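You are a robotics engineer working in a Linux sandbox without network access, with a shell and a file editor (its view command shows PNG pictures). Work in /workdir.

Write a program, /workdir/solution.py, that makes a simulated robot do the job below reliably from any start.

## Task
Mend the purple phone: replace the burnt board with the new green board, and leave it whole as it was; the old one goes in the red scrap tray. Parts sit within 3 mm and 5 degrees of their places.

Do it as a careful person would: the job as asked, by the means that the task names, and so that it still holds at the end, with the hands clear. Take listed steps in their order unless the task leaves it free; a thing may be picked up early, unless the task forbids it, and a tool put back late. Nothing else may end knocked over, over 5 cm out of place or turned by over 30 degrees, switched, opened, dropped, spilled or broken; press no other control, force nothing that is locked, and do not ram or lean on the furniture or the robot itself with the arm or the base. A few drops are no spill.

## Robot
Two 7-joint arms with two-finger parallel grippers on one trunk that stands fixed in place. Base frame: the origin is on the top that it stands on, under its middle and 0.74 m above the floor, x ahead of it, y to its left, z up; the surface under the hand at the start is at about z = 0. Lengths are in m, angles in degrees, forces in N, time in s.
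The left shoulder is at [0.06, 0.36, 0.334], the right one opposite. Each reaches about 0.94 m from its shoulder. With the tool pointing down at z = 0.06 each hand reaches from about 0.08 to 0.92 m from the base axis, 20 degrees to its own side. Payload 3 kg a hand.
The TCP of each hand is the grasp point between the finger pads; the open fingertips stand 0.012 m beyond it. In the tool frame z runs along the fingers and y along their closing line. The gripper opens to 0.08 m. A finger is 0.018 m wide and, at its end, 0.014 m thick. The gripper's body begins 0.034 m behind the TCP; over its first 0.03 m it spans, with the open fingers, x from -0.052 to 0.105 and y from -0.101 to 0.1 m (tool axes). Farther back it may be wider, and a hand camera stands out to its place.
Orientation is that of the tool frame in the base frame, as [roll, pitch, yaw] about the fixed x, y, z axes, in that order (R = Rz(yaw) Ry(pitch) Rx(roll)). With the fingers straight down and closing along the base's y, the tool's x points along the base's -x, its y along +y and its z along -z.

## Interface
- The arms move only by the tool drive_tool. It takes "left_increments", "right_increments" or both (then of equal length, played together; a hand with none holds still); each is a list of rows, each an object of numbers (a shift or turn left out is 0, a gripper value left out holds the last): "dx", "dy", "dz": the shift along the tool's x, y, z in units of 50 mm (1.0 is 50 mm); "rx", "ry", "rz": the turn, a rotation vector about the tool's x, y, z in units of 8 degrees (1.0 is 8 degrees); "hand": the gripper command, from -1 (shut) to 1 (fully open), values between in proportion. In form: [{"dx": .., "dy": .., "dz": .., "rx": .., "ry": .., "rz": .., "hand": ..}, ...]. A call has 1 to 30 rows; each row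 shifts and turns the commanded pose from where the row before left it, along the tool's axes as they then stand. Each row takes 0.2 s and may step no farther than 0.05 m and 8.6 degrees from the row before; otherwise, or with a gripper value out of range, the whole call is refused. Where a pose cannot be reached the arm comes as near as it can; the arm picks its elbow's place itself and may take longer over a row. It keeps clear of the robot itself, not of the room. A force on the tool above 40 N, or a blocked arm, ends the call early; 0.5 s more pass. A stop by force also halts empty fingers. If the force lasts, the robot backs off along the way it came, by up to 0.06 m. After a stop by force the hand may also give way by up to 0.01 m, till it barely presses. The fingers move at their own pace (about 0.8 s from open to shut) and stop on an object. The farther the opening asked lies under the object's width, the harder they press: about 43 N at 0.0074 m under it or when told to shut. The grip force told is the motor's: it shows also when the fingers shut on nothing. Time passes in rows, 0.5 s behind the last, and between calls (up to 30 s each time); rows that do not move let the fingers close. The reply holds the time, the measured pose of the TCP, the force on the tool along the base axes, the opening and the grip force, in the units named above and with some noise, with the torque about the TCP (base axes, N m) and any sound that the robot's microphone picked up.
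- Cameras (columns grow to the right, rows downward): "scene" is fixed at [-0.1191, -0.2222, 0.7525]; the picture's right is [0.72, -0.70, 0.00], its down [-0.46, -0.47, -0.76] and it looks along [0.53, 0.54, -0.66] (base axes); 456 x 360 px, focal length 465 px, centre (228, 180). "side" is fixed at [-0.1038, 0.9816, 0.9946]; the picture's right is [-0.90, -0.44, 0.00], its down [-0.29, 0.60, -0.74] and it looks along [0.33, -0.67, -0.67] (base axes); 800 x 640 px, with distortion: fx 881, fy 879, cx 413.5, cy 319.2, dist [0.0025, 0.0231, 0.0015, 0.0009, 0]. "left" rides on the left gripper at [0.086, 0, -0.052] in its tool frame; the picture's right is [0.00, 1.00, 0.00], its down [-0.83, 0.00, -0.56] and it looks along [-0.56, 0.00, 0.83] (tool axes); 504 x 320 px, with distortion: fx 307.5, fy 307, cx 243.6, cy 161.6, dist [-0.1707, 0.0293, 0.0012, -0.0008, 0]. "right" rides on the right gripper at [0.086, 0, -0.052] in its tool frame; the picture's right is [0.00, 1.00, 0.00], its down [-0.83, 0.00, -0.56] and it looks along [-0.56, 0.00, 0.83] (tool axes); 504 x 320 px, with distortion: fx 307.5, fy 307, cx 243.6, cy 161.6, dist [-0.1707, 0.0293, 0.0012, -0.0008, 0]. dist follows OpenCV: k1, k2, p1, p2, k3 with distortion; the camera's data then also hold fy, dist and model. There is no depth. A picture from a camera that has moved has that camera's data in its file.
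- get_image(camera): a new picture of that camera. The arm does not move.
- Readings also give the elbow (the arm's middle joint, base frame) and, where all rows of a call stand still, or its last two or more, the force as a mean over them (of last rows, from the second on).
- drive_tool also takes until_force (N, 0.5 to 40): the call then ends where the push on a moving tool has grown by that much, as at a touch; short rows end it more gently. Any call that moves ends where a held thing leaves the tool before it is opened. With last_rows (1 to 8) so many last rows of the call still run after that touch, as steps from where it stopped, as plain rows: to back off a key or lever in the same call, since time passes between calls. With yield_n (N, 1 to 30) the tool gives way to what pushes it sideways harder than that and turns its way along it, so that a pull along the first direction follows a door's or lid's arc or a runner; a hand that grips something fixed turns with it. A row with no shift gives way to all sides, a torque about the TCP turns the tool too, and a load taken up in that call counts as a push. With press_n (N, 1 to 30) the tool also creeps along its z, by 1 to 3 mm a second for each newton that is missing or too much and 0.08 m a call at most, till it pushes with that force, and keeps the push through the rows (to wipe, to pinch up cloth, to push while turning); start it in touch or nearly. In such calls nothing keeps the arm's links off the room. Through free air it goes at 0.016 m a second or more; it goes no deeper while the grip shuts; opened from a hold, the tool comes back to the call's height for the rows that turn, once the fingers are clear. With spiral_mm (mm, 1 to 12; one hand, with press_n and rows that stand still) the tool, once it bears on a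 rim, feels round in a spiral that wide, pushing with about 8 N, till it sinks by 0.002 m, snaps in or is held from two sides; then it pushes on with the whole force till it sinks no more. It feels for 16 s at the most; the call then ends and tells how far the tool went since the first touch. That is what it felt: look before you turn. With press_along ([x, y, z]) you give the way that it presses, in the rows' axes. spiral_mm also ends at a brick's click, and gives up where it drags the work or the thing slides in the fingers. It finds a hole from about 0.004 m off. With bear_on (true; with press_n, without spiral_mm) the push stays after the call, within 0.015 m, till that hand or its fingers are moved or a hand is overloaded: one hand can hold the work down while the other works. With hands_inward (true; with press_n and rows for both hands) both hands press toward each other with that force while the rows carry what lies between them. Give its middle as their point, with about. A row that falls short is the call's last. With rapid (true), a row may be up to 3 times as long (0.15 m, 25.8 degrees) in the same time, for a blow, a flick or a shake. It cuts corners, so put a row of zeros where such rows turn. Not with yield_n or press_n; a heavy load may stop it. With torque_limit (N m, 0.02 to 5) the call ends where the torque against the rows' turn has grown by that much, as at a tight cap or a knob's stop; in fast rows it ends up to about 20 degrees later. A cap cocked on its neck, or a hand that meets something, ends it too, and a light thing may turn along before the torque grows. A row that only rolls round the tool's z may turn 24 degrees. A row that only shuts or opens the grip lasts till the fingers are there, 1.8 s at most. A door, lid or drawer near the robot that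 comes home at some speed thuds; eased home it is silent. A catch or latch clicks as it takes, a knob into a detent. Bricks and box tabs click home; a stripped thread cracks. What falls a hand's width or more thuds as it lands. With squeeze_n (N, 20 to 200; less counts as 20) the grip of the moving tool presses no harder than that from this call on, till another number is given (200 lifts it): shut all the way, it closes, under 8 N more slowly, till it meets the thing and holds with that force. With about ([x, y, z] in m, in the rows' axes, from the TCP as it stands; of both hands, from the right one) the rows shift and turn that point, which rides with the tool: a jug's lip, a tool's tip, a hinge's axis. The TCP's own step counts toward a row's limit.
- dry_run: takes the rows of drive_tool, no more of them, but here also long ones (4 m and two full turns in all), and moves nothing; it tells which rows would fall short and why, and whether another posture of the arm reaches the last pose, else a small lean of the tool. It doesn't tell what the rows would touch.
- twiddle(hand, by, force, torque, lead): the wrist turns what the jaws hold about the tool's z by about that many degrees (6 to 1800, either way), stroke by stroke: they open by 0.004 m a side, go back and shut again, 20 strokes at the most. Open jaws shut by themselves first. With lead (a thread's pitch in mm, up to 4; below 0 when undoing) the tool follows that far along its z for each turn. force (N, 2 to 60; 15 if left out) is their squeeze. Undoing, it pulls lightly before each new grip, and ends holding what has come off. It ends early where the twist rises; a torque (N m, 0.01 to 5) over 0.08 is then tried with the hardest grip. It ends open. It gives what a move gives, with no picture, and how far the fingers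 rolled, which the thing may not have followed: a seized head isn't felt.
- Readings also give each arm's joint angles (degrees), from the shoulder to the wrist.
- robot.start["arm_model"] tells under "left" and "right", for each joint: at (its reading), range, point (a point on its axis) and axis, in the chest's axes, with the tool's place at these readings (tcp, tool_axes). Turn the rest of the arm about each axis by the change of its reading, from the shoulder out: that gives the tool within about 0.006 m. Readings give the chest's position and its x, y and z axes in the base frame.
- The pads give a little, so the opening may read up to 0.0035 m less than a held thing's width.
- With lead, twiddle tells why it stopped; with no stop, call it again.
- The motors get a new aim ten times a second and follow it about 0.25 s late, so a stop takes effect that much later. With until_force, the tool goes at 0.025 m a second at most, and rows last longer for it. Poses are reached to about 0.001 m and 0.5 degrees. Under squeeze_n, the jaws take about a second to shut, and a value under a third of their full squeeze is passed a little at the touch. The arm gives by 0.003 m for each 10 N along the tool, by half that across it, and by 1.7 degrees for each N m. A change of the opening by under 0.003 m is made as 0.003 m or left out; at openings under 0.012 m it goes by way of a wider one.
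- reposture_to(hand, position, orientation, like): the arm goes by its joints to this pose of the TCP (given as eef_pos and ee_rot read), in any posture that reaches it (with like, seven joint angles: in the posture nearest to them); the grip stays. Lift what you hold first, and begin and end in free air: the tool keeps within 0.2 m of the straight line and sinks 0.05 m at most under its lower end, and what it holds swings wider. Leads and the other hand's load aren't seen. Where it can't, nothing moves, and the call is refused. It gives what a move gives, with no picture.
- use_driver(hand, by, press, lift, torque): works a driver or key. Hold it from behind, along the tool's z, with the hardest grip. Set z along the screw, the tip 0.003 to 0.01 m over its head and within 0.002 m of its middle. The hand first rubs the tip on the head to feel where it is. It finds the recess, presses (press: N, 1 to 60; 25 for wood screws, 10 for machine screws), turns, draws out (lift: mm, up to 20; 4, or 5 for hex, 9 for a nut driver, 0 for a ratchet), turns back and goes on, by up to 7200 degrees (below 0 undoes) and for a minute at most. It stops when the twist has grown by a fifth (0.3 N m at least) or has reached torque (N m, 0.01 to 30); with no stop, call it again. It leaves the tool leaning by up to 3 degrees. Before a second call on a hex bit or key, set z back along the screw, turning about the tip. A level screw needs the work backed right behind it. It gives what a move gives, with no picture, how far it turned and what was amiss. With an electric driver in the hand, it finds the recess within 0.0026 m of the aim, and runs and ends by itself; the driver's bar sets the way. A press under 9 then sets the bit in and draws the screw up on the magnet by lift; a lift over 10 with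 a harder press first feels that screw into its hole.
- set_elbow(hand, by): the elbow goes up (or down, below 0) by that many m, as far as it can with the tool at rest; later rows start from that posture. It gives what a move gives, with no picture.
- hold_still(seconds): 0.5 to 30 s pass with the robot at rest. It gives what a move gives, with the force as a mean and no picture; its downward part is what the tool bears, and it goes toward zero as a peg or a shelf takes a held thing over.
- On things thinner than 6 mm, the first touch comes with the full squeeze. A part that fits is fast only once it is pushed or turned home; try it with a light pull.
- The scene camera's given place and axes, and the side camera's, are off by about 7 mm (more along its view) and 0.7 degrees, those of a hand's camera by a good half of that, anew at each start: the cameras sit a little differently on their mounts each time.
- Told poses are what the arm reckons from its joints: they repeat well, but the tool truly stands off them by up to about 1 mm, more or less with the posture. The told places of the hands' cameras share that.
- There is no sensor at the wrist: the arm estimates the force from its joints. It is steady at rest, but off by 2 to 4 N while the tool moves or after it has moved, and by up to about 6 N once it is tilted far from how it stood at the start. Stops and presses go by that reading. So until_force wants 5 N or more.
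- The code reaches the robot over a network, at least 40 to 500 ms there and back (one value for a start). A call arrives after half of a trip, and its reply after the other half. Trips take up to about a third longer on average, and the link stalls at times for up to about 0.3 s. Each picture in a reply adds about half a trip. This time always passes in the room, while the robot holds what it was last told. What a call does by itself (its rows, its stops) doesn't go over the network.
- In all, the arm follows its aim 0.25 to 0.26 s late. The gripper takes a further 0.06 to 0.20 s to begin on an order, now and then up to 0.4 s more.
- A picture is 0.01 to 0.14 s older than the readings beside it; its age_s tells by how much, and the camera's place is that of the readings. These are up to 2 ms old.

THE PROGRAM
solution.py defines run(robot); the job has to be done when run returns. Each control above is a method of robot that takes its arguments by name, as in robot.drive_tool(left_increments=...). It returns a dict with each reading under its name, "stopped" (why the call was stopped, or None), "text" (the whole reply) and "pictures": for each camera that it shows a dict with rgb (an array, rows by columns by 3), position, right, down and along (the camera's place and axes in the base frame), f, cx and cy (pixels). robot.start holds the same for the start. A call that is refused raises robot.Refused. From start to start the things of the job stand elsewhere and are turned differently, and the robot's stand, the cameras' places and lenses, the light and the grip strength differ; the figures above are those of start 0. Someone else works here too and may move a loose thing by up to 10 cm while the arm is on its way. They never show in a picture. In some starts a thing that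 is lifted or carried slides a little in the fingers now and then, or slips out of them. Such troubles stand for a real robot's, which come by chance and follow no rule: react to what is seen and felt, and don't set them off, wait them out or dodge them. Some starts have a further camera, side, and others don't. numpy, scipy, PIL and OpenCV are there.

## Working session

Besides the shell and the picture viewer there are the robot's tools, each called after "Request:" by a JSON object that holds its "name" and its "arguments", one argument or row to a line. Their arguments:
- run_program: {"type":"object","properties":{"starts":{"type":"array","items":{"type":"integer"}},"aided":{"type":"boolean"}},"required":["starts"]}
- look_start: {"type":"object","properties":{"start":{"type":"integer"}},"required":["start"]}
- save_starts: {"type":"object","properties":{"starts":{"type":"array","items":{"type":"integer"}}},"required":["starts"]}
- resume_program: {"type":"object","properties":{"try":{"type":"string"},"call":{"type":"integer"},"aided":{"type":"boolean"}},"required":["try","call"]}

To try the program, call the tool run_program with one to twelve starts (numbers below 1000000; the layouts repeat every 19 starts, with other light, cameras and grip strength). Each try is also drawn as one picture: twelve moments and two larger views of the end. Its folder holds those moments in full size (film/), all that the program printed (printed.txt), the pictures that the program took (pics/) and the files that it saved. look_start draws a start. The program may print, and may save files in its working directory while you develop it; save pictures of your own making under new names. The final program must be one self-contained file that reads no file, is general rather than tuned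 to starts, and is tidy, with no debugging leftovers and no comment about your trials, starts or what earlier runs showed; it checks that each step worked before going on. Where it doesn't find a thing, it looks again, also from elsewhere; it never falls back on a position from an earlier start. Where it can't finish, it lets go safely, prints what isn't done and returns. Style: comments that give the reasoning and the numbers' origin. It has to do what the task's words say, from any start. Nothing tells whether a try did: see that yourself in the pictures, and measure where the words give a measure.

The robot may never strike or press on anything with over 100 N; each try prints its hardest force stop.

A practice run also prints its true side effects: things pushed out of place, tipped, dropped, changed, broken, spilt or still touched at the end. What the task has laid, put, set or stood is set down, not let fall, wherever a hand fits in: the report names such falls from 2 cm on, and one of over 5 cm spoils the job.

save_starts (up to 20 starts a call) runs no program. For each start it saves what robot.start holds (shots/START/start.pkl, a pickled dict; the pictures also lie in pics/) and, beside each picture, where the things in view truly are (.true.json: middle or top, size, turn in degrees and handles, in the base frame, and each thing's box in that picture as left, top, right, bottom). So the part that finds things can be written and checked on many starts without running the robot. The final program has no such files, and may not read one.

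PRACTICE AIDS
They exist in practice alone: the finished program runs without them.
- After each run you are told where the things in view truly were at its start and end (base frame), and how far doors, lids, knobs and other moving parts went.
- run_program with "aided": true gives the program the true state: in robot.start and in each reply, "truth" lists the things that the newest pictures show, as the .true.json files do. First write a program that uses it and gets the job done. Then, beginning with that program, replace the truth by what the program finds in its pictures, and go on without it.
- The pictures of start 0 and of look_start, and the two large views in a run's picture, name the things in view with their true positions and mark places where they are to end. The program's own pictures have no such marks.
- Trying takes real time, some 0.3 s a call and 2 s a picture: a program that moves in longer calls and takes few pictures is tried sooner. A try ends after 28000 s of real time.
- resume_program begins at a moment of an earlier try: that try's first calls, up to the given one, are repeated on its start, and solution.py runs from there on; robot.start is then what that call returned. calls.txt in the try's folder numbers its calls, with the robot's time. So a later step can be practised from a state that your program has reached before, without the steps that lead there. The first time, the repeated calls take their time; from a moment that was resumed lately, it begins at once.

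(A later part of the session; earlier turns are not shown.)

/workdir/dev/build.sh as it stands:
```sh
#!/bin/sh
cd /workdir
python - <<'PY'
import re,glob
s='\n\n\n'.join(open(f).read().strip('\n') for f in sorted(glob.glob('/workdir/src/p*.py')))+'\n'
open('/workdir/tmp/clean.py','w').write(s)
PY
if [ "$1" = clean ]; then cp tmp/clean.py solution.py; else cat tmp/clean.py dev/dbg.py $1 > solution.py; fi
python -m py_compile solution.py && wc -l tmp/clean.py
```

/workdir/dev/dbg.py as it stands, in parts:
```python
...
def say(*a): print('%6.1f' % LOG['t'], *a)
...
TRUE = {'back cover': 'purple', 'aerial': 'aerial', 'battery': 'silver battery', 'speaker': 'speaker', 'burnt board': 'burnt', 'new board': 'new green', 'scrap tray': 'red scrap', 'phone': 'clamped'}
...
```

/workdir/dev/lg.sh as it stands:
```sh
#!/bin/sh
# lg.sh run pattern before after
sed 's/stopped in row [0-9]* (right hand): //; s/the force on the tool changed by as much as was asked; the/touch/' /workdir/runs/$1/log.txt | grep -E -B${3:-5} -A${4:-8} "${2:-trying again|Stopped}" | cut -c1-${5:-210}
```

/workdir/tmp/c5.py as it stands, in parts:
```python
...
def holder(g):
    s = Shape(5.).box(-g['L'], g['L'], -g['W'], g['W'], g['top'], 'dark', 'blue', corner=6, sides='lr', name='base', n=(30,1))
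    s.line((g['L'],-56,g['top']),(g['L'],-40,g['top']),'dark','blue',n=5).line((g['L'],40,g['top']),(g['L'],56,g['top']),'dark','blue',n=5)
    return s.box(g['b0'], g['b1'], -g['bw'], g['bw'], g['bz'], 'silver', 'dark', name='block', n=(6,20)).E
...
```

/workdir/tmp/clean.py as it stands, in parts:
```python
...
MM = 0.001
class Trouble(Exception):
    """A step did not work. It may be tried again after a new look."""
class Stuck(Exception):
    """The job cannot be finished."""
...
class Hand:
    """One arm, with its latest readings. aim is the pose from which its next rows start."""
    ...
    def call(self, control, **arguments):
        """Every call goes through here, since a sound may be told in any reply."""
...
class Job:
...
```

Request:
{"name": "run_program", "arguments": {
  "starts": [163,166,101],
  "aided": true
}}

```text
start 163: the program ran to its end; ended at 215 s after 158 calls; force stops 0; side effects: none; picture: runs/035_start163/film.png
truly, at the start (base frame, m): new green board middle [0.245, 0.229, 0.016], turned -94.0 degrees; purple back cover middle [0.325, 0.05, 0.035], turned -90.0 degrees; scrap top [0.371, 0.175, 0.004], turned -170.0 degrees; leaflet middle [0.57, -0.023, 0.133], turned -97.0 degrees; red scrap tray middle [0.371, 0.175, 0.01], turned -170.0 degrees; port board rest middle [0.242, 0.229, 0.007], turned -94.0 degrees; clamped phone middle [0.329, 0.05, 0.019], turned -90.0 degrees
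truly, at the end (base frame, m): new green board middle [0.245, 0.229, 0.016], turned -94.0 degrees; white speaker bar middle [0.269, -0.07, 0.002], turned -91.0 degrees; silver battery pack middle [0.389, -0.074, 0.003], turned -90.0 degrees; black aerial cover middle [0.315, -0.07, 0.004], turned -90.0 degrees; purple back cover middle [0.379, -0.164, 0.005], turned -90.0 degrees; burnt board middle [0.372, 0.174, 0.007], turned -170.0 degrees; scrap top [0.371, 0.176, 0.004], turned -170.0 degrees; red scrap tray middle [0.371, 0.176, 0.01], turned -170.0 degrees; clamped phone middle [0.326, 0.048, 0.019], turned -89.0 degrees; port board rest middle [0.242, 0.229, 0.007], turned -94.0 degrees; leaflet middle [0.57, -0.023, 0.133], turned -97.0 degrees
107 s: battery: it left the fingers
210 s: Stopped: end of test. Not done: put in the new board; put in the speaker; put in the batte

start 166: the program ran to its end; ended at 199 s after 133 calls; force stops 0; side effects: none; picture: runs/035_start166/film.png
truly, at the start (base frame, m): new green board middle [0.276, 0.197, 0.016], turned -83.0 degrees; purple back cover middle [0.325, 0.05, 0.035], turned -90.0 degrees; scrap top [0.38, 0.205, 0.004], turned -90.0 degrees; leaflet middle [0.606, 0.017, 0.133], turned -85.0 degrees; red scrap tray middle [0.38, 0.205, 0.01], turned -90.0 degrees; clamped phone middle [0.329, 0.05, 0.019], turned -90.0 degrees; port board rest middle [0.274, 0.197, 0.007], turned -83.0 degrees; green battery cell middle [0.362, -0.355, 0.013], turned -90.0 degrees
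truly, at the end (base frame, m): new green board middle [0.276, 0.197, 0.016], turned -83.0 degrees; white speaker bar middle [0.27, -0.07, 0.002], turned -90.0 degrees; silver battery pack middle [0.391, -0.07, 0.003], turned -90.0 degrees; black aerial cover middle [0.316, -0.07, 0.004], turned -90.0 degrees; purple back cover middle [0.386, -0.165, 0.005], turned -90.0 degrees; burnt board middle [0.38, 0.205, 0.007], turned -90.0 degrees; scrap top [0.38, 0.206, 0.004], turned -90.0 degrees; red scrap tray middle [0.38, 0.206, 0.01], turned -90.0 degrees; port board rest middle [0.274, 0.197, 0.007], turned -83.0 degrees; clamped phone middle [0.328, 0.049, 0.019], turned -89.0 degrees; leaflet middle [0.606, 0.017, 0.133], turned -85.0 degrees
193 s: Stopped: end of test. Not done: put in the new board; put in the speaker; put in the batte

start 101: the program ran to its end; ended at 175 s after 148 calls; force stops 0; side effects: none; picture: runs/035_start101/film.png
truly, at the start (base frame, m): new green board middle [0.292, 0.257, 0.016], turned -103.0 degrees; purple back cover middle [0.325, 0.05, 0.035], turned -90.0 degrees; scrap top [0.38, 0.205, 0.004], turned -90.0 degrees; leaflet middle [0.581, 0.138, 0.133], turned -86.0 degrees; red scrap tray middle [0.38, 0.205, 0.01], turned -90.0 degrees; port board rest middle [0.29, 0.257, 0.007], turned -103.0 degrees; clamped phone middle [0.329, 0.05, 0.019], turned -90.0 degrees; green battery cell middle [0.362, -0.355, 0.013], turned -90.0 degrees
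truly, at the end (base frame, m): new green board middle [0.292, 0.257, 0.016], turned -103.0 degrees; white speaker bar middle [0.269, -0.069, 0.002], turned -90.0 degrees; silver battery pack middle [0.39, -0.075, 0.003], turned -90.0 degrees; black aerial cover middle [0.315, -0.074, 0.004], turned -90.0 degrees; purple back cover middle [0.385, -0.164, 0.005], turned -89.0 degrees; burnt board middle [0.381, 0.205, 0.007], turned -90.0 degrees; scrap top [0.38, 0.205, 0.004], turned -90.0 degrees; red scrap tray middle [0.38, 0.205, 0.01], turned -90.0 degrees; port board rest middle [0.29, 0.257, 0.007], turned -103.0 degrees; leaflet middle [0.581, 0.138, 0.133], turned -86.0 degrees; clamped phone middle [0.328, 0.048, 0.019], turned -89.0 degrees
143 s: burnt board: the fingers closed to 54 mm
171 s: Stopped: end of test. Not done: put in the new board; put in the speaker; put in the batte
```

```bash
cd /workdir; for r in runs/035_*; do echo == $r; dev/lg.sh $(basename $r) "TAKE burnt" 0 14 190 | grep -v "search .* -0"; done; dev/lg.sh 032_start163 "TAKE burnt" 0 8 190
```

```text
== runs/035_start101
 133.8 TAKE burnt board
 136.6   #28 take/approach see phone 1.00 [325.4 48.7 -0.5 yaw 0.0 tilt 0.0] d [ 0.  -0.1 -0.1 -0.  -0.  -0.1] T ([0.329, 0.05, 0.019], 0.0, 0)
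 141.6   #29 take/approach see phone 1.00 [325.3 48.9 -0.5 yaw -0.0 tilt 0.0] d [-0.1  0.2  0.1  0.   0.  -0. ] T ([0.329, 0.05, 0.019], 0.0, 0)
burnt board: the fingers closed to 54 mm; trying again
 144.9 TAKE burnt board
 146.9   #30 take/approach see phone 1.00 [325.5 48.8 -0.5 yaw -0.1 tilt 0.0] d [ 0.2 -0.1  0.   0.  -0.  -0. ] T ([0.329, 0.05, 0.019], 0.0, 0)
 151.7   #31 take/approach see phone 1.00 [325.2 48.8 -0.4 yaw -0.0 tilt 0.0] d [-0.2  0.   0.   0.  -0.   0. ] T ([0.329, 0.05, 0.019], 0.0, 0)
 156.9     heard: pop -> open 5
 158.9   #32 take see burnt board 0.73 [273.5 48.2 43.0 yaw -0.0 tilt 3.2] d [-0.6 -0.1  0.1  0.1  3.4  0.1] T ([0.281, 0.049, 0.046], 0.0, 3)
 158.9     gap 45.1 hold [ 2.6  0.1 -0.7 -0.1 -3.4 -0.1] F [ 0.4  0.7 -0.5]
 158.9 SCRAP burnt board
 161.8   #33 scrap/carry see burnt board 0.66 [374.7 203.6 40.9 yaw -0.8 tilt 1.6] d [ 0.7  0.1 -3.5  0.   1.2 -0.3] T ([0.381, 0.204, 0.044], 0.0, 1)
 161.8   #33 scrap/carry see scrap tray 0.92 [381.6 204.3 -0.5 yaw -0.1 tilt 0.0] d [ 1.9 -0.3 -0.2  0.  -0.   0. ] T ([0.38, 0.205, 0.01], 0.0, 0)
 167.7     stop: touch [375.5 204.2 20.2 yaw -0.1 tilt 4.8] F [0.2 0.3 1.8] gap 0.0449
 167.7     release at [375.5 204.2 20.2 yaw -0.1 tilt 4.8] part-seat [100.4 155.4 -26.8   0.1  -0.1  -0.2] hold [ 1.  -0.   2.7 -0.1  4.7  0.2]
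 170.8   #34 scrap/set_down see burnt board 0.91 [374.6 203.9 3.5 yaw 0.1 tilt 0.0] d [-0.  -0.4  0.  -0.   0.   0.3] T ([0.381, 0.205, 0.007], 0.0, 0)
 170.8   #35 scrap/in_tray see scrap tray 1.00 [381.5 204.5 -0.6 yaw -0.2 tilt 0.0] d [-0.2  0.2 -0.1  0.   0.  -0. ] T ([0.38, 0.205, 0.01], 0.0, 0)
Stopped: end of test. Not done: put in the new board; put in the speaker; put in the battery; put in the aerial; put in the back cover.
== runs/035_start163
 180.4 TAKE burnt board
 183.6   #33 take/approach see phone 1.00 [324.8 48.7 -0.5 yaw 0.4 tilt 0.0] d [-0.4 -0.6 -0.1 -0.  -0.  -0.4] T ([0.328, 0.049, 0.019], 0.0, 0)
 188.9   #34 take/approach see phone 1.00 [325.0 49.0 -0.4 yaw 0.5 tilt 0.0] d [ 0.2  0.3  0.1 -0.   0.   0.1] T ([0.328, 0.049, 0.019], 0.0, 0)
 194.5     heard: pop -> open 5
 196.6   #35 take see burnt board 0.71 [273.2 48.2 42.0 yaw 0.9 tilt 4.0] d [-0.4 -0.1 -1.1  0.1  4.3  0.6] T ([0.28, 0.049, 0.044], 1.0, 4)
 196.6     gap 44.8 hold [ 2.4  0.1  0.5 -0.1 -4.3 -0.6] F [ 0.7 -0.3 -0.8]
 196.6 SCRAP burnt board
 200.3   #36 scrap/carry see burnt board 0.91 [370.3 183.4 44.1 yaw -79.9 tilt 0.2] d [-0.1 -0.   0.1 -0.   0.   0.1] T ([0.37, 0.176, 0.047], -80.0, 0)
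 200.3   #36 scrap/carry see scrap tray 0.78 [372.5 174.2 -0.4 yaw -79.9 tilt 0.0] d [ 1.9  1.9 -0.4 -0.  -0.   0.1] T ([0.371, 0.175, 0.01], -80.0, 0)
 206.5     stop: touch [372.2 180.6 18.0 yaw -80.6 tilt 4.4] F [ 1.1 -1.2  1.3] gap 0.0448
 206.5     release at [372.2 180.6 18.0 yaw -80.6 tilt 4.4] part-seat [ 99.  132.7 -26.5   0.1  -0.2 -80.4] hold [ 1.5 -0.1  0.2 -0.1  4.3 -0.7]
 209.7   #37 scrap/set_down see burnt board 0.93 [372.7 181.5 3.7 yaw -80.0 tilt 0.0] d [-0.1  1.5  0.1 -0.  -0.  -0.1] T ([0.372, 0.174, 0.007], -80.0, 0)
 209.7   #38 scrap/in_tray see scrap tray 1.00 [373.1 175.0 -0.3 yaw -79.8 tilt 0.0] d [-0.6  0.7  0.  -0.  -0.   0.1] T ([0.371, 0.176, 0.01], -80.0, 0)
Stopped: end of test. Not done: put in the new board; put in the speaker; put in the battery; put in the aerial; put in the back cover.
== runs/035_start166
 163.6 TAKE burnt board
 167.7   #28 take/approach see phone 1.00 [324.5 49.5 -0.3 yaw 0.1 tilt 0.0] d [ 0.3  0.3 -0.1 -0.  -0.   0.1] T ([0.329, 0.05, 0.019], 0.0, 0)
 173.9   #29 take/approach see phone 1.00 [324.3 49.5 -0.3 yaw 0.0 tilt 0.0] d [-0.2 -0.1 -0.   0.  -0.  -0.1] T ([0.329, 0.05, 0.019], 0.0, 0)
 178.7     heard: pop -> open 5
 179.7   #30 take see burnt board 0.84 [272.4 48.9 42.9 yaw 0.0 tilt 0.3] d [-0.5 -0.   0.1  0.  -0.  -0.2] T ([0.28, 0.049, 0.046], 0.0, 0)
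 179.7     gap 45.1 hold [ 2.5  0.  -0.9 -0.   0.   0.2] F [ 2.1  0.1 -2.6]
 179.7 SCRAP burnt board
 183.4   #31 scrap/carry see burnt board 0.81 [372.5 204.4 42.5 yaw 0.0 tilt 0.2] d [ 0.2 -0.  -0.2  0.  -0.  -0.1] T ([0.38, 0.204, 0.046], 0.0, 0)
 183.4   #31 scrap/carry see scrap tray 0.91 [380.0 205.2 -0.2 yaw 0.1 tilt 0.0] d [ 0.9  0.6 -0.1 -0.  -0.   0.2] T ([0.38, 0.205, 0.01], 0.0, 0)
 190.1     stop: touch [375.0 205.6 16.4 yaw 0.3 tilt 0.3] F [ 1.2 -0.1  1.5] gap 0.0451
 190.1     release at [375.0 205.6 16.4 yaw 0.3 tilt 0.3] part-seat [ 99.4 156.1 -27.2  -0.2   0.1   0. ] hold [ 2.3 -0.  -0.7 -0.1 -0.   0.3]
 193.2   #32 scrap/set_down see burnt board 0.99 [373.0 205.3 3.9 yaw 0.1 tilt 0.0] d [-0.1  0.1  0.  -0.   0.  -0. ] T ([0.38, 0.205, 0.007], 0.0, 0)
 193.2   #33 scrap/in_tray see scrap tray 0.98 [380.4 205.7 -0.1 yaw 0.1 tilt 0.0] d [ 0.4  0.5  0.1 -0.  -0.  -0. ] T ([0.38, 0.206, 0.01], 0.0, 0)
Stopped: end of test. Not done: put in the new board; put in the speaker; put in the battery; put in the aerial; put in the back cover.
 143.9 TAKE burnt board
 147.1   #28 take/approach see phone 1.00 [324.7 48.7 -0.4 yaw 0.2 tilt 0.0] d [-0.7 -0.3 -0.1  0.  -0.  -0.3] T ([0.328, 0.049, 0.019], 0.0, 0)
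 152.3   #29 take/approach see phone 0.98 [325.4 49.1 -0.4 yaw 0.5 tilt 0.0] d [ 0.7  0.4  0.   0.  -0.   0.3] T ([0.328, 0.049, 0.019], 0.0, 0)
 157.8     heard: pop -> open 5
 159.9   #30 take see burnt board 0.81 [272.4 47.8 41.6 yaw 0.7 tilt 10.3] d [-0.8 -0.2 -0.7 -0.1 10.3  0.7] T ([0.28, 0.048, 0.043], 1.0, 10)
 159.9     gap 44.8 hold [  0.7   0.2   0.8   0.1 -10.3  -0.7] F [ 0.5 -0.4  0.7]
 159.9 SCRAP burnt board
 163.5   #31 scrap/carry see burnt board 0.88 [370.2 182.9 43.9 yaw -80.2 tilt 0.3] d [ 0.   0.  -0.   0.  -0.1 -0.1] T ([0.37, 0.175, 0.047], -80.0, 1)
 163.5   #31 scrap/carry see scrap tray 0.74 [372.7 174.2 -0.4 yaw -79.9 tilt 0.0] d [ 2.1  2.1 -0.4 -0.  -0.   0.1] T ([0.371, 0.175, 0.01], -80.0, 0)
```

```bash
cd /workdir; dev/lg.sh 035_start163 "left the fingers" 8 8 190 | grep -v "search .* -0"; for r in 017_start4 022_start128 028_start135; do echo == $r; dev/lg.sh $r "left the fingers" 5 0 170; done; dev/lg.sh 031_start155 "gripped anew" 12 0 170
```

```text
  91.2 TAKE battery
  94.6   #18 take/approach see phone 0.97 [325.4 48.8 -0.5 yaw 0.2 tilt 0.0] d [-0.1 -0.8 -0.2 -0.  -0.  -0.4] T ([0.329, 0.049, 0.019], 0.0, 0)
  99.8   #19 take/approach see phone 0.99 [325.4 49.0 -0.4 yaw 0.3 tilt 0.0] d [0.1 0.2 0.1 0.  0.  0.1] T ([0.329, 0.049, 0.019], 0.0, 0)
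 104.2     heard: pop -> open 3
 104.2   #20 take see battery 0.98 [319.4 48.7 41.6 yaw 0.3 tilt 0.3] d [-0.1 -0.1 -0.2 -0.  -0.2 -0. ] T ([0.319, 0.049, 0.045], 0.0, 0)
 104.2     gap 42.8 hold [0.1 0.1 0.2 0.  0.2 0. ] F [ 1.  -0.9 -1.4]
 104.2 LAY_ASIDE battery
 106.6     stop: the held thing left the tool; the commanded pose is now the [390.1 -75.5 57.3 yaw -0.0 tilt 0.4] F [0.7 0.1 0.3] gap 0.0241
battery: it left the fingers; trying again
 108.5 HUNT battery
 114.1   #21 hunt see phone -0.42 [325.4 50.4 -0.4 yaw 0.4 tilt 0.0] d  T ([0.328, 0.049, 0.019], 0.0, 0)
 114.1 TAKE battery
 132.2   #23 take/approach see battery 1.00 [374.6 -54.3 -0.4 yaw -1.6 tilt 0.0] d [ 0.4 -0.3 -0.3 -0.   0.  -0.1] T ([0.375, -0.054, 0.003], -2.0, 0)
 138.8   #24 take/approach see battery 1.00 [374.8 -54.2 -0.6 yaw -1.5 tilt 0.0] d [ 0.1  0.  -0.3 -0.  -0.   0.1] T ([0.375, -0.054, 0.003], -2.0, 0)
 141.8   #25 take see battery 0.88 [375.7 -54.8 44.0 yaw -1.8 tilt 0.2] d [ 0.3 -0.2 -0.4 -0.  -0.2  0.2] T ([0.375, -0.054, 0.048], -2.0, 0)
 141.8     gap 42.8 hold [-0.3  0.2  0.4  0.   0.2 -0.2] F [ 0.5  1.  -0.4]
== 017_start4
 120.0     heard: pop -> open 3
 120.0   #20 take see battery 0.94 [318.6 50.8 44.4 yaw 0.2 tilt 0.5] d [ 0.5  0.9  0.6 -0.3 -0.8  0.1] T ([0.32, 0.05, 0.048], 0.0, 0)
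 120.0     gap 42.9 hold [-0.5 -0.9 -0.6  0.3  0.8 -0.1] F [ 0.4 -0.1 -0.9]
 120.0 LAY_ASIDE battery
 122.8     stop: the held thing left the tool; the commanded pose is now the [385.5 -96.9 56.1 yaw 0.3 tilt 1.1] F [-0.2  1.8  1.1] gap 0.0205
battery: it left the fingers; trying again
== 022_start128
 111.3     heard: pop -> open 3
 113.3   #20 take see battery 0.97 [319.2 49.9 43.9 yaw 0.1 tilt 0.0] d [ 0.3 -0.   0.4  0.  -0.2  0.3] T ([0.319, 0.05, 0.047], 0.0, 0)
 113.3     gap 42.8 hold [-0.3  0.  -0.4 -0.   0.2 -0.3] F [-0.4  0.8 -1.4]
 113.3 LAY_ASIDE battery
 115.3     stop: the held thing left the tool; the commanded pose is now the [364.3 -47.3 56.7 yaw -0.1 tilt 0.2] F [-0.7  1.4 -0.4] gap 0.0202
battery: it left the fingers; trying again
== 028_start135
 103.6     heard: pop -> open 3
 104.5   #20 take see battery 1.00 [318.8 148.8 42.2 yaw -0.1 tilt 0.1] d [-0.4 -0.1  0.3  0.   0.1  0.3] T ([0.319, 0.149, 0.046], 0.0, 0)
 104.5     gap 42.8 hold [ 0.4  0.1 -0.3 -0.  -0.1 -0.3] F [-1.3 -0.4  0.6]
 104.5 LAY_ASIDE battery
 107.3     stop: the held thing left the tool; the commanded pose is now th [270.4 -31.7 56.9 yaw -0.4 tilt 0.2] F [-0.5  0.7  0.9] gap 0.0241
battery: it left the fingers; trying again
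 260.5     grasp [18.   0.  13.3] turn -0 rel tilt 0 tool [421.8 -43.2 12.9 yaw 0.5 tilt 0.0] room 0.015 bite 5.3
 263.8   #53 take/approach see battery 0.99 [404.4 -43.1 -0.4 yaw 0.4 tilt 0.0] d [ 0.6  0.3 -0.   0.   0.  -0.1] T ([0.405, -0.043, 0.003], 0.0, 0)
 263.8     grasp [18.   0.  13.3] turn -0 rel tilt 0 tool [422.4 -43.0 12.9 yaw 0.4 tilt 0.0] room 0.015 bite 5.3
 270.0   #54 take/approach see battery 1.00 [404.3 -43.0 -0.7 yaw 0.5 tilt 0.0] d [-0.1  0.1 -0.3  0.  -0.   0. ] T ([0.405, -0.043, 0.003], 0.0, 0)
 272.5   #55 take see battery 0.98 [404.3 -43.3 44.3 yaw 0.5 tilt 0.2] d [ 0.2 -0.2  0.4  0.   0.4  0.4] T ([0.404, -0.043, 0.048], 1.0, 0)
 272.5     gap 42.9 hold [17.8  0.1 -0.3 -0.  -0.4 -0.4] F [ 0.9  2.  -2.3]
 272.5 INSERT battery
 272.5 LAY_ASIDE battery
 273.6   #56 insert/lay_aside/carry see battery 0.98 [390.4 -75.2 43.8 yaw 0.1 tilt 0.1] d [-0.   0.   0.   0.1  0.1  0.1] T ([0.391, -0.075, 0.048], 0.0, 0)
 279.1     stop: touch [408.1 -74.1 12.3 yaw -0.4 tilt 0.4] F [1.1 1.1 1.9] gap 0.0429
 279.1     release at [408.1 -74.1 12.3 yaw -0.4 tilt 0.4] part-seat [  71.1 -123.6  -32.3   -0.1   -0.     0. ] hold [17.7 -0.2 -0.4 -0.1  0.4 -0.5]
 282.7   #57 insert/lay_aside/set_down see battery 1.00 [389.7 -74.9 -0.5 yaw 0.1 tilt 0.0] d [-0.3  0.1 -0.3 -0.   0.   0.1] T ([0.39, -0.075, 0.003], 0.0, 0)
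battery: it has to be gripped anew; trying again
```

```bash
cd /workdir; cat > dev/drop2.py <<'E'

# dev: lets go of the battery once or twice per step, in any call that moves it
import zlib
LAST = 8
STEPS = (3, 8)
DROP = dict(rng=None, left=0, job=None)
_drive = Hand.drive
def drive(self, rows, **options):
    job = DROP['job']
    moving = job and self is job.hand and self.held_gap and job.step_no in STEPS and 'dx' in rows[0] and DROP['left'] > 0
    who = [f.name for f in traceback.extract_stack()]
    chance = 0.5 if 'carry' in who and len(rows) > 3 else 0.03 if 'press' in who else 0.17
    if moving and DROP['rng'].random() < chance:
        DROP['left'] -= 1; part = job.held
        k = int(DROP['rng'].integers(len(rows)))
        rows = [dict(r) for r in rows[:k + 2]]
        rows[k]['hand'] = min((self.gap + 0.02)/0.04 - 1, 1)
        self.held_gap = 0.0
        self.call('drive_tool', right_increments=rows, **options); self.aim = self.tool
        r = self.call('get_image', camera='scene')
        tr = [(t['centre'], t['yaw']+90, t['tilt']) for t in r['truth'] if TRUE[part.name] in t['name']]
        rel = [(np.round((np.array(c) - job.holder.frame[:3, 3])/MM).astype(int).tolist(), y, t) for c, y, t in tr]
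        say('DROP', part.name, rel)
        raise Trouble('dropped in %s %s' % ([w for w in who if w in ('carry', 'pull', 'take', 'lower', 'press', 'line_up', 'insert')][-1], rel))
    return _drive(self, rows, **options)
Hand.drive = drive
_shift = Job.shift
Job.step_no = 0
def shift(self, part, put):
    self.step_no += 1
    if DROP['rng'] is None: DROP['rng'] = np.random.default_rng(zlib.crc32(self.survey[0].rgb.tobytes()))
    DROP['job'], DROP['left'] = self, 2
    if self.step_no > LAST: raise Stuck('end of test')
    return _shift(self, part, put)
Job.shift = shift
E
dev/build.sh dev/drop2.py
```

```text
1397 tmp/clean.py
```

Request:
{"name": "run_program", "arguments": {
  "starts": [190,192,193,195,198,206],
  "aided": true
}}

```text
start 190: the program ran to its end; ended at 454 s after 318 calls; force stops 0; side effects: none; picture: runs/036_start190/film.png
truly, at the start (base frame, m): new green board middle [0.239, 0.234, 0.016], turned -79.0 degrees; purple back cover middle [0.325, 0.1, 0.035], turned -90.0 degrees; scrap top [0.38, 0.255, 0.004], turned -90.0 degrees; leaflet middle [0.582, 0.171, 0.133], turned -93.0 degrees; red scrap tray middle [0.38, 0.255, 0.01], turned -90.0 degrees; port board rest middle [0.237, 0.234, 0.007], turned -79.0 degrees; clamped phone middle [0.329, 0.1, 0.019], turned -90.0 degrees
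truly, at the end (base frame, m): new green board middle [0.28, 0.097, 0.034], turned -89.0 degrees; white speaker bar middle [0.281, 0.097, 0.035], turned -90.0 degrees; silver battery pack middle [0.318, 0.098, 0.035], turned -90.0 degrees; black aerial cover middle [0.316, -0.025, 0.004], turned -90.0 degrees; purple back cover middle [0.384, -0.115, 0.005], turned -90.0 degrees; burnt board middle [0.38, 0.255, 0.007], turned -90.0 degrees; scrap top [0.38, 0.256, 0.004], turned -90.0 degrees; clamped phone middle [0.328, 0.098, 0.019], turned -90.0 degrees; port board rest middle [0.237, 0.234, 0.007], turned -79.0 degrees; red scrap tray middle [0.38, 0.256, 0.01], turned -90.0 degrees; leaflet middle [0.582, 0.171, 0.133], turned -93.0 degrees; green battery cell middle [0.324, -0.305, 0.013], turned -90.0 degrees; green battery cell middle [0.286, -0.305, 0.013], turned -90.0 degrees; green battery cell middle [0.362, -0.305, 0.013], turned -90.0 degrees; white cell rest middle [0.305, -0.305, 0.003], turned -90.0 degrees; green battery cell middle [0.248, -0.305, 0.013], turned -90.0 degrees
112 s: battery: dropped in pull [([-6, 0, 37], 0.0, 0)]
153 s: battery: dropped in carry [([35, -71, 13], 0.0, 27)]
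350 s: battery: dropped in take [([55, -123, 3], 0.0, 0)]
391 s: battery: dropped in carry [([2, -15, 37], 0.0, 3)]
449 s: Stopped: end of test. Not done: put in the aerial; put in the back cover.

start 192: the program ran to its end; ended at 477 s after 378 calls; force stops 0; side effects: none; picture: runs/036_start192/film.png
truly, at the start (base frame, m): new green board middle [0.246, 0.309, 0.016], turned -95.0 degrees; purple back cover middle [0.325, 0.15, 0.035], turned -90.0 degrees; scrap top [0.38, 0.305, 0.004], turned -90.0 degrees; leaflet middle [0.591, 0.198, 0.133], turned -95.0 degrees; clamped phone middle [0.329, 0.15, 0.019], turned -90.0 degrees; red scrap tray middle [0.38, 0.305, 0.01], turned -90.0 degrees
truly, at the end (base frame, m): new green board middle [0.281, 0.15, 0.034], turned -90.0 degrees; white speaker bar middle [0.282, 0.15, 0.035], turned -90.0 degrees; silver battery pack middle [0.319, 0.15, 0.035], turned -90.0 degrees; black aerial cover middle [0.316, 0.026, 0.004], turned -90.0 degrees; purple back cover middle [0.385, -0.064, 0.005], turned -90.0 degrees; burnt board middle [0.38, 0.306, 0.007], turned -90.0 degrees; scrap top [0.38, 0.306, 0.004], turned -90.0 degrees; clamped phone middle [0.329, 0.15, 0.019], turned -90.0 degrees; red scrap tray middle [0.38, 0.306, 0.01], turned -90.0 degrees; port board rest middle [0.243, 0.309, 0.007], turned -95.0 degrees; leaflet middle [0.591, 0.198, 0.133], turned -95.0 degrees; green battery cell middle [0.362, -0.255, 0.013], turned -90.0 degrees; white cell rest middle [0.305, -0.255, 0.003], turned -90.0 degrees
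102 s: battery: dropped in carry [([-6, -4, 37], 0.0, 2)]
141 s: battery: it left the fingers
265 s: new board: it has to be gripped anew
381 s: battery: dropped in carry [([41, -82, 4], 0.0, 0)]
418 s: battery: dropped in carry [([55, -102, 4], 0.0, 0)]
473 s: Stopped: end of test. Not done: put in the aerial; put in the back cover.

start 193: the program ran to its end; ended at 349 s after 286 calls; force stops 0; side effects: none; picture: runs/036_start193/film.png
truly, at the start (base frame, m): new green board middle [0.234, 0.17, 0.016], turned -102.0 degrees; purple back cover middle [0.325, 0.05, 0.035], turned -90.0 degrees; scrap top [0.38, 0.205, 0.004], turned -90.0 degrees; leaflet middle [0.564, 0.005, 0.133], turned -97.0 degrees; clamped phone middle [0.329, 0.05, 0.019], turned -90.0 degrees; red scrap tray middle [0.38, 0.205, 0.01], turned -90.0 degrees; port board rest middle [0.232, 0.171, 0.007], turned -102.0 degrees; green battery cell middle [0.362, -0.355, 0.013], turned -90.0 degrees; green battery cell middle [0.324, -0.355, 0.013], turned -90.0 degrees; white cell rest middle [0.305, -0.355, 0.003], turned -90.0 degrees; green battery cell middle [0.286, -0.355, 0.013], turned -90.0 degrees
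truly, at the end (base frame, m): new green board middle [0.281, 0.049, 0.034], turned -90.0 degrees; white speaker bar middle [0.281, 0.049, 0.035], turned -90.0 degrees; silver battery pack middle [0.319, 0.049, 0.035], turned -90.0 degrees; black aerial cover middle [0.316, -0.074, 0.004], turned -90.0 degrees; purple back cover middle [0.375, -0.165, 0.005], turned -90.0 degrees; burnt board middle [0.381, 0.204, 0.007], turned -90.0 degrees; scrap top [0.38, 0.205, 0.004], turned -90.0 degrees; clamped phone middle [0.329, 0.05, 0.019], turned -90.0 degrees; port board rest middle [0.232, 0.171, 0.007], turned -102.0 degrees; red scrap tray middle [0.38, 0.205, 0.01], turned -90.0 degrees; leaflet middle [0.564, 0.005, 0.133], turned -97.0 degrees; green battery cell middle [0.324, -0.355, 0.013], turned -90.0 degrees; green battery cell middle [0.286, -0.355, 0.013], turned -90.0 degrees; green battery cell middle [0.362, -0.355, 0.013], turned -90.0 degrees; white cell rest middle [0.305, -0.355, 0.003], turned -90.0 degrees; green battery cell middle [0.248, -0.355, 0.013], turned -90.0 degrees
102 s: battery: dropped in carry [([57, -114, 4], -12.0, 0)]
291 s: battery: dropped in take [([66, -120, 4], -2.0, 0)]
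344 s: Stopped: end of test. Not done: put in the aerial; put in the back cover.

start 195: the program ran to its end; ended at 577 s after 397 calls; force stops 0; side effects: none; picture: runs/036_start195/film.png
truly, at the start (base frame, m): new green board middle [0.271, 0.258, 0.016], turned -74.0 degrees; purple back cover middle [0.325, 0.05, 0.035], turned -90.0 degrees; scrap top [0.38, 0.205, 0.004], turned -90.0 degrees; leaflet middle [0.595, 0.101, 0.133], turned -82.0 degrees; clamped phone middle [0.329, 0.05, 0.019], turned -90.0 degrees; red scrap tray middle [0.38, 0.205, 0.01], turned -90.0 degrees; green battery cell middle [0.362, -0.355, 0.013], turned -90.0 degrees; port board rest middle [0.269, 0.257, 0.007], turned -74.0 degrees; green battery cell middle [0.324, -0.355, 0.013], turned -90.0 degrees; white cell rest middle [0.305, -0.355, 0.003], turned -90.0 degrees; green battery cell middle [0.286, -0.355, 0.013], turned -90.0 degrees
truly, at the end (base frame, m): new green board middle [0.277, 0.046, 0.034], turned -89.0 degrees; white speaker bar middle [0.278, 0.046, 0.035], turned -89.0 degrees; silver battery pack middle [0.316, 0.047, 0.035], turned -89.0 degrees; black aerial cover middle [0.315, -0.075, 0.004], turned -90.0 degrees; purple back cover middle [0.385, -0.165, 0.005], turned -90.0 degrees; burnt board middle [0.381, 0.205, 0.007], turned -90.0 degrees; scrap top [0.38, 0.205, 0.004], turned -90.0 degrees; clamped phone middle [0.325, 0.047, 0.019], turned -89.0 degrees; red scrap tray middle [0.38, 0.205, 0.01], turned -90.0 degrees; port board rest middle [0.269, 0.257, 0.007], turned -74.0 degrees; leaflet middle [0.595, 0.101, 0.133], turned -82.0 degrees; green battery cell middle [0.324, -0.355,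 0.013], turned -90.0 degrees; green battery cell middle [0.286, -0.355, 0.013], turned -90.0 degrees; green battery cell middle [0.362, -0.355, 0.013], turned -90.0 degrees; green battery cell middle [0.248, -0.355, 0.013], turned -90.0 degrees; white cell rest middle [0.305, -0.355, 0.003], turned -90.0 degrees
115 s: battery: dropped in take [([-6, -1, 37], 0.0, 0)]
151 s: battery: dropped in pull [([-5, 0, 37], 0.0, 0)]
193 s: battery: it left the fingers
414 s: battery: dropped in carry [([51, -90, 3], -1.0, 0)]
466 s: battery: it has to be gripped anew
513 s: battery: dropped in lower [([-5, 1, 37], 1.0, 0)]
571 s: Stopped: end of test. Not done: put in the aerial; put in the back cover.

start 198: the program ran to its end; ended at 423 s after 338 calls; force stops 0; side effects: none; picture: runs/036_start198/film.png
truly, at the start (base frame, m): new green board middle [0.248, 0.197, 0.016], turned -56.0 degrees; purple back cover middle [0.325, 0.05, 0.035], turned -90.0 degrees; scrap top [0.38, 0.205, 0.004], turned -90.0 degrees; leaflet middle [0.583, -0.022, 0.133], turned -84.0 degrees; clamped phone middle [0.329, 0.05, 0.019], turned -90.0 degrees; red scrap tray middle [0.38, 0.205, 0.01], turned -90.0 degrees; port board rest middle [0.247, 0.196, 0.007], turned -56.0 degrees
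truly, at the end (base frame, m): new green board middle [0.281, 0.049, 0.034], turned -90.0 degrees; white speaker bar middle [0.281, 0.049, 0.035], turned -90.0 degrees; silver battery pack middle [0.319, 0.049, 0.035], turned -90.0 degrees; black aerial cover middle [0.313, -0.071, 0.004], turned -90.0 degrees; purple back cover middle [0.385, -0.165, 0.005], turned -90.0 degrees; burnt board middle [0.381, 0.206, 0.007], turned -90.0 degrees; scrap top [0.381, 0.206, 0.004], turned -90.0 degrees; clamped phone middle [0.329, 0.049, 0.019], turned -90.0 degrees; port board rest middle [0.247, 0.196, 0.007], turned -56.0 degrees; red scrap tray middle [0.381, 0.206, 0.01], turned -90.0 degrees; leaflet middle [0.583, -0.022, 0.133], turned -84.0 degrees; green battery cell middle [0.324, -0.355, 0.013], turned -90.0 degrees; green battery cell middle [0.286, -0.355, 0.013], turned -90.0 degrees; green battery cell middle [0.362, -0.355, 0.013], turned -90.0 degrees; white cell rest middle [0.305, -0.355, 0.003], turned -90.0 degrees; green battery cell middle [0.248, -0.355, 0.013], turned -90.0 degrees
103 s: battery: dropped in carry [([32, -72, 12], 0.0, 26)]
145 s: battery: dropped in take [([32, -76, 12], -9.0, 21)]
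331 s: battery: dropped in press [([-6, 1, 37], 0.0, 0)]
366 s: battery: dropped in line_up [([-6, 0, 37], -1.0, 0)]
418 s: Stopped: end of test. Not done: put in the aerial; put in the back cover.

start 206: the program ran to its end; ended at 534 s after 417 calls; force stops 0; side effects: none; picture: runs/036_start206/film.png
truly, at the start (base frame, m): new green board middle [0.166, 0.218, 0.016], turned -89.0 degrees; purple back cover middle [0.275, 0.1, 0.035], turned -90.0 degrees; scrap top [0.33, 0.255, 0.004], turned -90.0 degrees; leaflet middle [0.569, 0.176, 0.133], turned -91.0 degrees; red scrap tray middle [0.33, 0.255, 0.01], turned -90.0 degrees; clamped phone middle [0.279, 0.1, 0.019], turned -90.0 degrees
truly, at the end (base frame, m): new green board middle [0.231, 0.099, 0.034], turned -90.0 degrees; white speaker bar middle [0.231, 0.099, 0.035], turned -90.0 degrees; silver battery pack middle [0.269, 0.099, 0.035], turned -90.0 degrees; black aerial cover middle [0.315, -0.019, 0.004], turned -89.0 degrees; purple back cover middle [0.384, -0.114, 0.005], turned -90.0 degrees; burnt board middle [0.33, 0.256, 0.007], turned -89.0 degrees; scrap top [0.33, 0.256, 0.004], turned -90.0 degrees; clamped phone middle [0.279, 0.1, 0.019], turned -90.0 degrees; port board rest middle [0.164, 0.218, 0.007], turned -89.0 degrees; red scrap tray middle [0.33, 0.256, 0.01], turned -90.0 degrees; leaflet middle [0.569, 0.176, 0.133], turned -91.0 degrees
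132 s: battery: dropped in pull [([-7, 0, 38], 0.0, 0)]
167 s: battery: it left the fingers
294 s: new board: it has to be gripped anew
394 s: battery: dropped in take [([-24, -124, 4], 0.0, 0)]
429 s: battery: dropped in carry [([-17, -90, 4], 0.0, 0)]
476 s: battery: it has to be gripped anew
530 s: Stopped: end of test. Not done: put in the aerial; put in the back cover.
```

```bash
cd /workdir; for r in 036_start192 036_start195 036_start206; do echo == $r; dev/lg.sh $r "left the fingers" 9 5 170 | grep -v "search .* -0"; done
```

```text
== 036_start192
 108.8   #21 hunt search battery 0.88 [319.6 145.8 31.9 yaw 0.1 tilt 1.8] d [-19.8  30.9  32.5  -1.8   0.1   0.1] T ([0.32, 0.146, 0.036], 0.0, 2)
 108.8 TAKE battery
 128.3   #23 take/approach see battery 0.93 [319.8 145.8 32.3 yaw 0.3 tilt 1.8] d [ 0.2  0.   0.4 -0.  -0.   0.2] T ([0.32, 0.146, 0.036], 0.0, 2)
 133.9   #24 take/approach see battery 0.89 [319.8 145.7 32.2 yaw 0.2 tilt 1.8] d [-0.  -0.1 -0.1  0.  -0.  -0.1] T ([0.32, 0.146, 0.036], 0.0, 2)
 136.3   #25 take see battery 0.98 [320.0 146.5 43.2 yaw 0.5 tilt 1.6] d [ 0.   0.  -0.2 -0.  -0.1  0.3] T ([0.32, 0.147, 0.047], 0.0, 2)
 136.3     gap 42.7 hold [-0.  -0.   0.2  0.   0.1 -0.3] F [ 0.6  0.6 -2.2]
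 136.3 LAY_ASIDE battery
 138.6   #26 lay_aside/carry see battery 0.96 [390.7 25.2 43.2 yaw 0.1 tilt 0.5] d [ 0.1  0.  -0.   0.  -0.1 -0. ] T ([0.391, 0.025, 0.047], 0.0, 1)
 140.8     stop: the held thing left the tool; the commanded pose is now the [390.2 24.4 21.2 yaw -0.1 tilt 0.4] F [-1.2  1.7  0.6] gap 0.0236
battery: it left the fingers; trying again
 143.5 HUNT battery
 148.7   #27 hunt see phone -0.42 [328.1 150.7 -0.6 yaw -0.3 tilt 0.0] d  T ([0.329, 0.15, 0.019], 0.0, 0)
 148.7 TAKE battery
 168.2   #29 take/approach see battery 1.00 [391.2 26.9 -0.5 yaw -1.3 tilt 0.0] d [ 0.6 -0.   0.2  0.  -0.  -0. ] T ([0.392, 0.027, 0.003], -1.0, 0)
== 036_start195
 159.8   #24 hunt see phone 1.00 [323.7 48.0 -0.2 yaw 0.5 tilt 0.0] d [-0.   0.   0.1  0.   0.   0. ] T ([0.329, 0.049, 0.019], 0.0, 0)
 159.8   #24 hunt search battery 0.86 [317.9 47.6 33.2 yaw 0.7 tilt 0.0] d [-0.7  0.1 33.5  0.   0.   0.2] T ([0.319, 0.048, 0.037], 0.0, 0)
 159.8 TAKE battery
 180.4   #26 take/approach see battery 0.85 [318.3 47.7 33.0 yaw 0.5 tilt 0.0] d [ 0.5  0.1 -0.2  0.   0.  -0.2] T ([0.319, 0.048, 0.037], 0.0, 0)
 186.2   #27 take/approach see battery 1.00 [318.2 47.7 32.8 yaw 0.6 tilt 0.0] d [-0.1 -0.1 -0.2  0.  -0.   0. ] T ([0.319, 0.048, 0.037], 0.0, 0)
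 191.1   #28 take see battery 0.93 [318.2 47.0 42.5 yaw 0.5 tilt 0.3] d [-0.7  0.1 -0.2 -0.1  0.2  0.4] T ([0.319, 0.048, 0.046], 0.0, 0)
 191.1     gap 42.9 hold [ 0.7 -0.2  0.2  0.1 -0.2 -0.4] F [-1.1  0.4 -1.9]
 191.1 LAY_ASIDE battery
 193.4     stop: the held thing left the tool; the commanded pose is now the [381.4 -60.0 57.6 yaw -0.4 tilt 0.4] F [-0.3  1.9  1.5] gap 0.0238
battery: it left the fingers; trying again
 195.6 HUNT battery
 201.8   #29 hunt see phone -0.33 [326.7 47.9 -0.2 yaw -0.8 tilt 0.0] d  T ([0.329, 0.049, 0.019], 0.0, 0)
 201.8 TAKE battery
 201.8     grasp [ 0.3  5.  13.3] turn 90 rel tilt 0 tool [369.4 -32.7 12.7 yaw 92.8 tilt 0.0] room 0.015 bite 5.3
== 036_start206
 138.7   #26 hunt see phone 1.00 [275.1 99.4 -0.5 yaw 0.1 tilt 0.0] d [-0.5 -0.   0.2  0.  -0.   0.1] T ([0.279, 0.1, 0.019], 0.0, 0)
 138.7   #26 hunt search battery 0.88 [269.1 99.2 32.4 yaw 0.0 tilt 0.0] d [-0.1  0.6 33.1  0.   0.   0. ] T ([0.269, 0.099, 0.037], 0.0, 0)
 138.7 TAKE battery
 156.6   #28 take/approach see battery 1.00 [269.6 98.6 32.3 yaw 0.1 tilt 0.0] d [ 0.6 -0.6 -0.1 -0.   0.   0.1] T ([0.269, 0.099, 0.037], 0.0, 0)
 161.2   #29 take/approach see battery 0.84 [269.7 98.9 32.5 yaw 0.1 tilt 0.0] d [ 0.1  0.3  0.2  0.  -0.  -0. ] T ([0.269, 0.099, 0.037], 0.0, 0)
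 165.3   #30 take see battery 0.99 [269.6 98.7 42.2 yaw 0.1 tilt 0.1] d [ 0.3 -0.1  0.1 -0.  -0.1  0. ] T ([0.269, 0.099, 0.046], 0.0, 0)
 165.3     gap 42.6 hold [-0.3  0.1 -0.1  0.   0.1 -0. ] F [ 0.7  1.1 -1.3]
 165.3 LAY_ASIDE battery
 166.7     stop: the held thing left the tool; the commanded pose is now the [325.3 41.4 56.3 yaw -0.0 tilt 0.1] F [-0.2  1.3 -0.3] gap 0.0238
battery: it left the fingers; trying again
 168.5 HUNT battery
 173.6   #31 hunt see phone -0.64 [278.1 99.9 -0.5 yaw 0.1 tilt 0.0] d  T ([0.279, 0.1, 0.019], 0.0, 0)
 173.6 TAKE battery
 173.6     grasp [ 0.3 -0.  13.3] turn 90 rel tilt 0 tool [304.4 45.0 26.7 yaw 84.4 tilt 0.0] room 0.015 bite 5.3
```

```bash
cd /workdir; dev/lg.sh 034_start175 "LIMIT" 7 5 200 | grep -v "search .* -0"; grep -h "passed its limit" runs/0[2-3]*/log.txt | sed 's/.*limit at//' | cut -c1-110; grep -l "passed its limit" runs/0[2-3]*/log.txt
```

```text
 225.2 HUNT battery
 230.1   #34 hunt see phone -0.58 [328.4 49.6 0.1 yaw -0.2 tilt 0.0] d  T ([0.328, 0.049, 0.019], 0.0, 0)
 230.1 TAKE battery
 230.1     grasp [ 0.3 -0.  13.3] turn 90 rel tilt 0 tool [350.8 -9.0 27.4 yaw 90.0 tilt 0.0] room 0.015 bite 5.3
 249.9   #36 take/approach see battery 1.00 [350.9 -7.4 14.2 yaw -0.1 tilt 0.0] d [ 0.3  1.6  0.1  0.  -0.  -0. ] T ([0.352, -0.009, 0.018], 0.0, 0)
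 249.9     grasp [ 0.3 -0.  13.3] turn 90 rel tilt 0 tool [351.1 -7.4 27.5 yaw 89.9 tilt 0.0] room 0.015 bite 5.3
LIMIT ['take', 'approach']
 255.9     stop: the force on the tool passed its limit at 40 N (the reading [351.9 -8.0 27.3 yaw 89.7 tilt 0.2] F [-0.6 -1.4 -1.2] gap 0.076
 255.9   #37 take/approach see battery 0.98 [351.1 -7.4 14.5 yaw -0.1 tilt 0.0] d [ 0.3 -0.   0.3  0.   0.  -0. ] T ([0.352, -0.009, 0.018], 0.0, 0)
 258.4   #38 take see battery 0.91 [351.6 -7.2 44.3 yaw -0.1 tilt 0.2] d [-0.  -0.5 -0.2  0.3 -0.   0.2] T ([0.352, -0.009, 0.048], 0.0, 0)
 258.4     gap 59.8 hold [ 0.3  0.5 -0.1 -0.2  0.3 89.8] F [-1.1 -0.4 -0.8]
 258.4 LAY_ASIDE battery
 40 N (the readin [258.1 -49.3 28.8 yaw 6.1 tilt 19.3] F [-1.2  0.   0.6] gap 0.0614
 40 N (the readings are from after the stop); the commanded pose is now the measured one; trying again
 40 N (the readin [258.9 -49.4 29.7 yaw 5.3 tilt 21.4] F [-1.  -1.1  0.9] gap 0.0614
 40 N (the readings are from after the stop); the commanded pose is now the measured one; trying again
 40 N (the reading [343.6 -144.3 12.3 yaw 0.5 tilt 0.4] F [ 0.  -1.9  1.1] gap 0.0474
 40 N (the readings are from after the stop); the commanded pose is now the measured one; trying again
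 40 N (the reading [286.8 -64.4 12.6 yaw -0.1 tilt 0.6] F [-0.1  0.4  0.9] gap 0.0522
 40 N (the readings are from after the stop); the commanded pose is now the measured one; trying again
 40 N (the reading [342.9 -144.9 12.7 yaw 0.2 tilt 0.3] F [-1.1  1.4  2.4] gap 0.0473
 40 N (the readings are from after the stop); the commanded pose is now the measured one; trying again
 40 N (the reading [286.0 -14.6 12.5 yaw 0.8 tilt 0.1] F [ 0.3  0.2 -0.2] gap 0.0524
 40 N (the readings are from after the stop); the commanded pose is now the measured one; trying again
 76 N (the readin [261.1 -164.0 12.6 yaw -70.1 tilt 0.3] F [ 2.9  0.7 -0.4] gap 0.0599
 40 N (the readin [354.9 -61.0 22.6 yaw -7.5 tilt 0.1] F [ 0.8  2.  -0.2] gap 0.0
 40 N (the readings are from after the stop); the commanded pose is now the measured one; trying again
 40 N (the reading [315.3 139.6 31.1 yaw 33.6 tilt 43.7] F [-2.8 -0.4  0.4] gap 0.0
 40 N (the readin [267.7 -70.4 12.4 yaw -0.2 tilt 0.2] F [ 0.1  2.4 -0.4] gap 0.047
 40 N (the reading [351.9 -8.0 27.3 yaw 89.7 tilt 0.2] F [-0.6 -1.4 -1.2] gap 0.076
runs/022_start101/log.txt
runs/022_start109/log.txt
runs/022_start122/log.txt
runs/022_start129/log.txt
runs/026_start134/log.txt
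runs/029_start140/log.txt
runs/029_start141/log.txt
runs/032_start164/log.txt
runs/034_start175/log.txt
```

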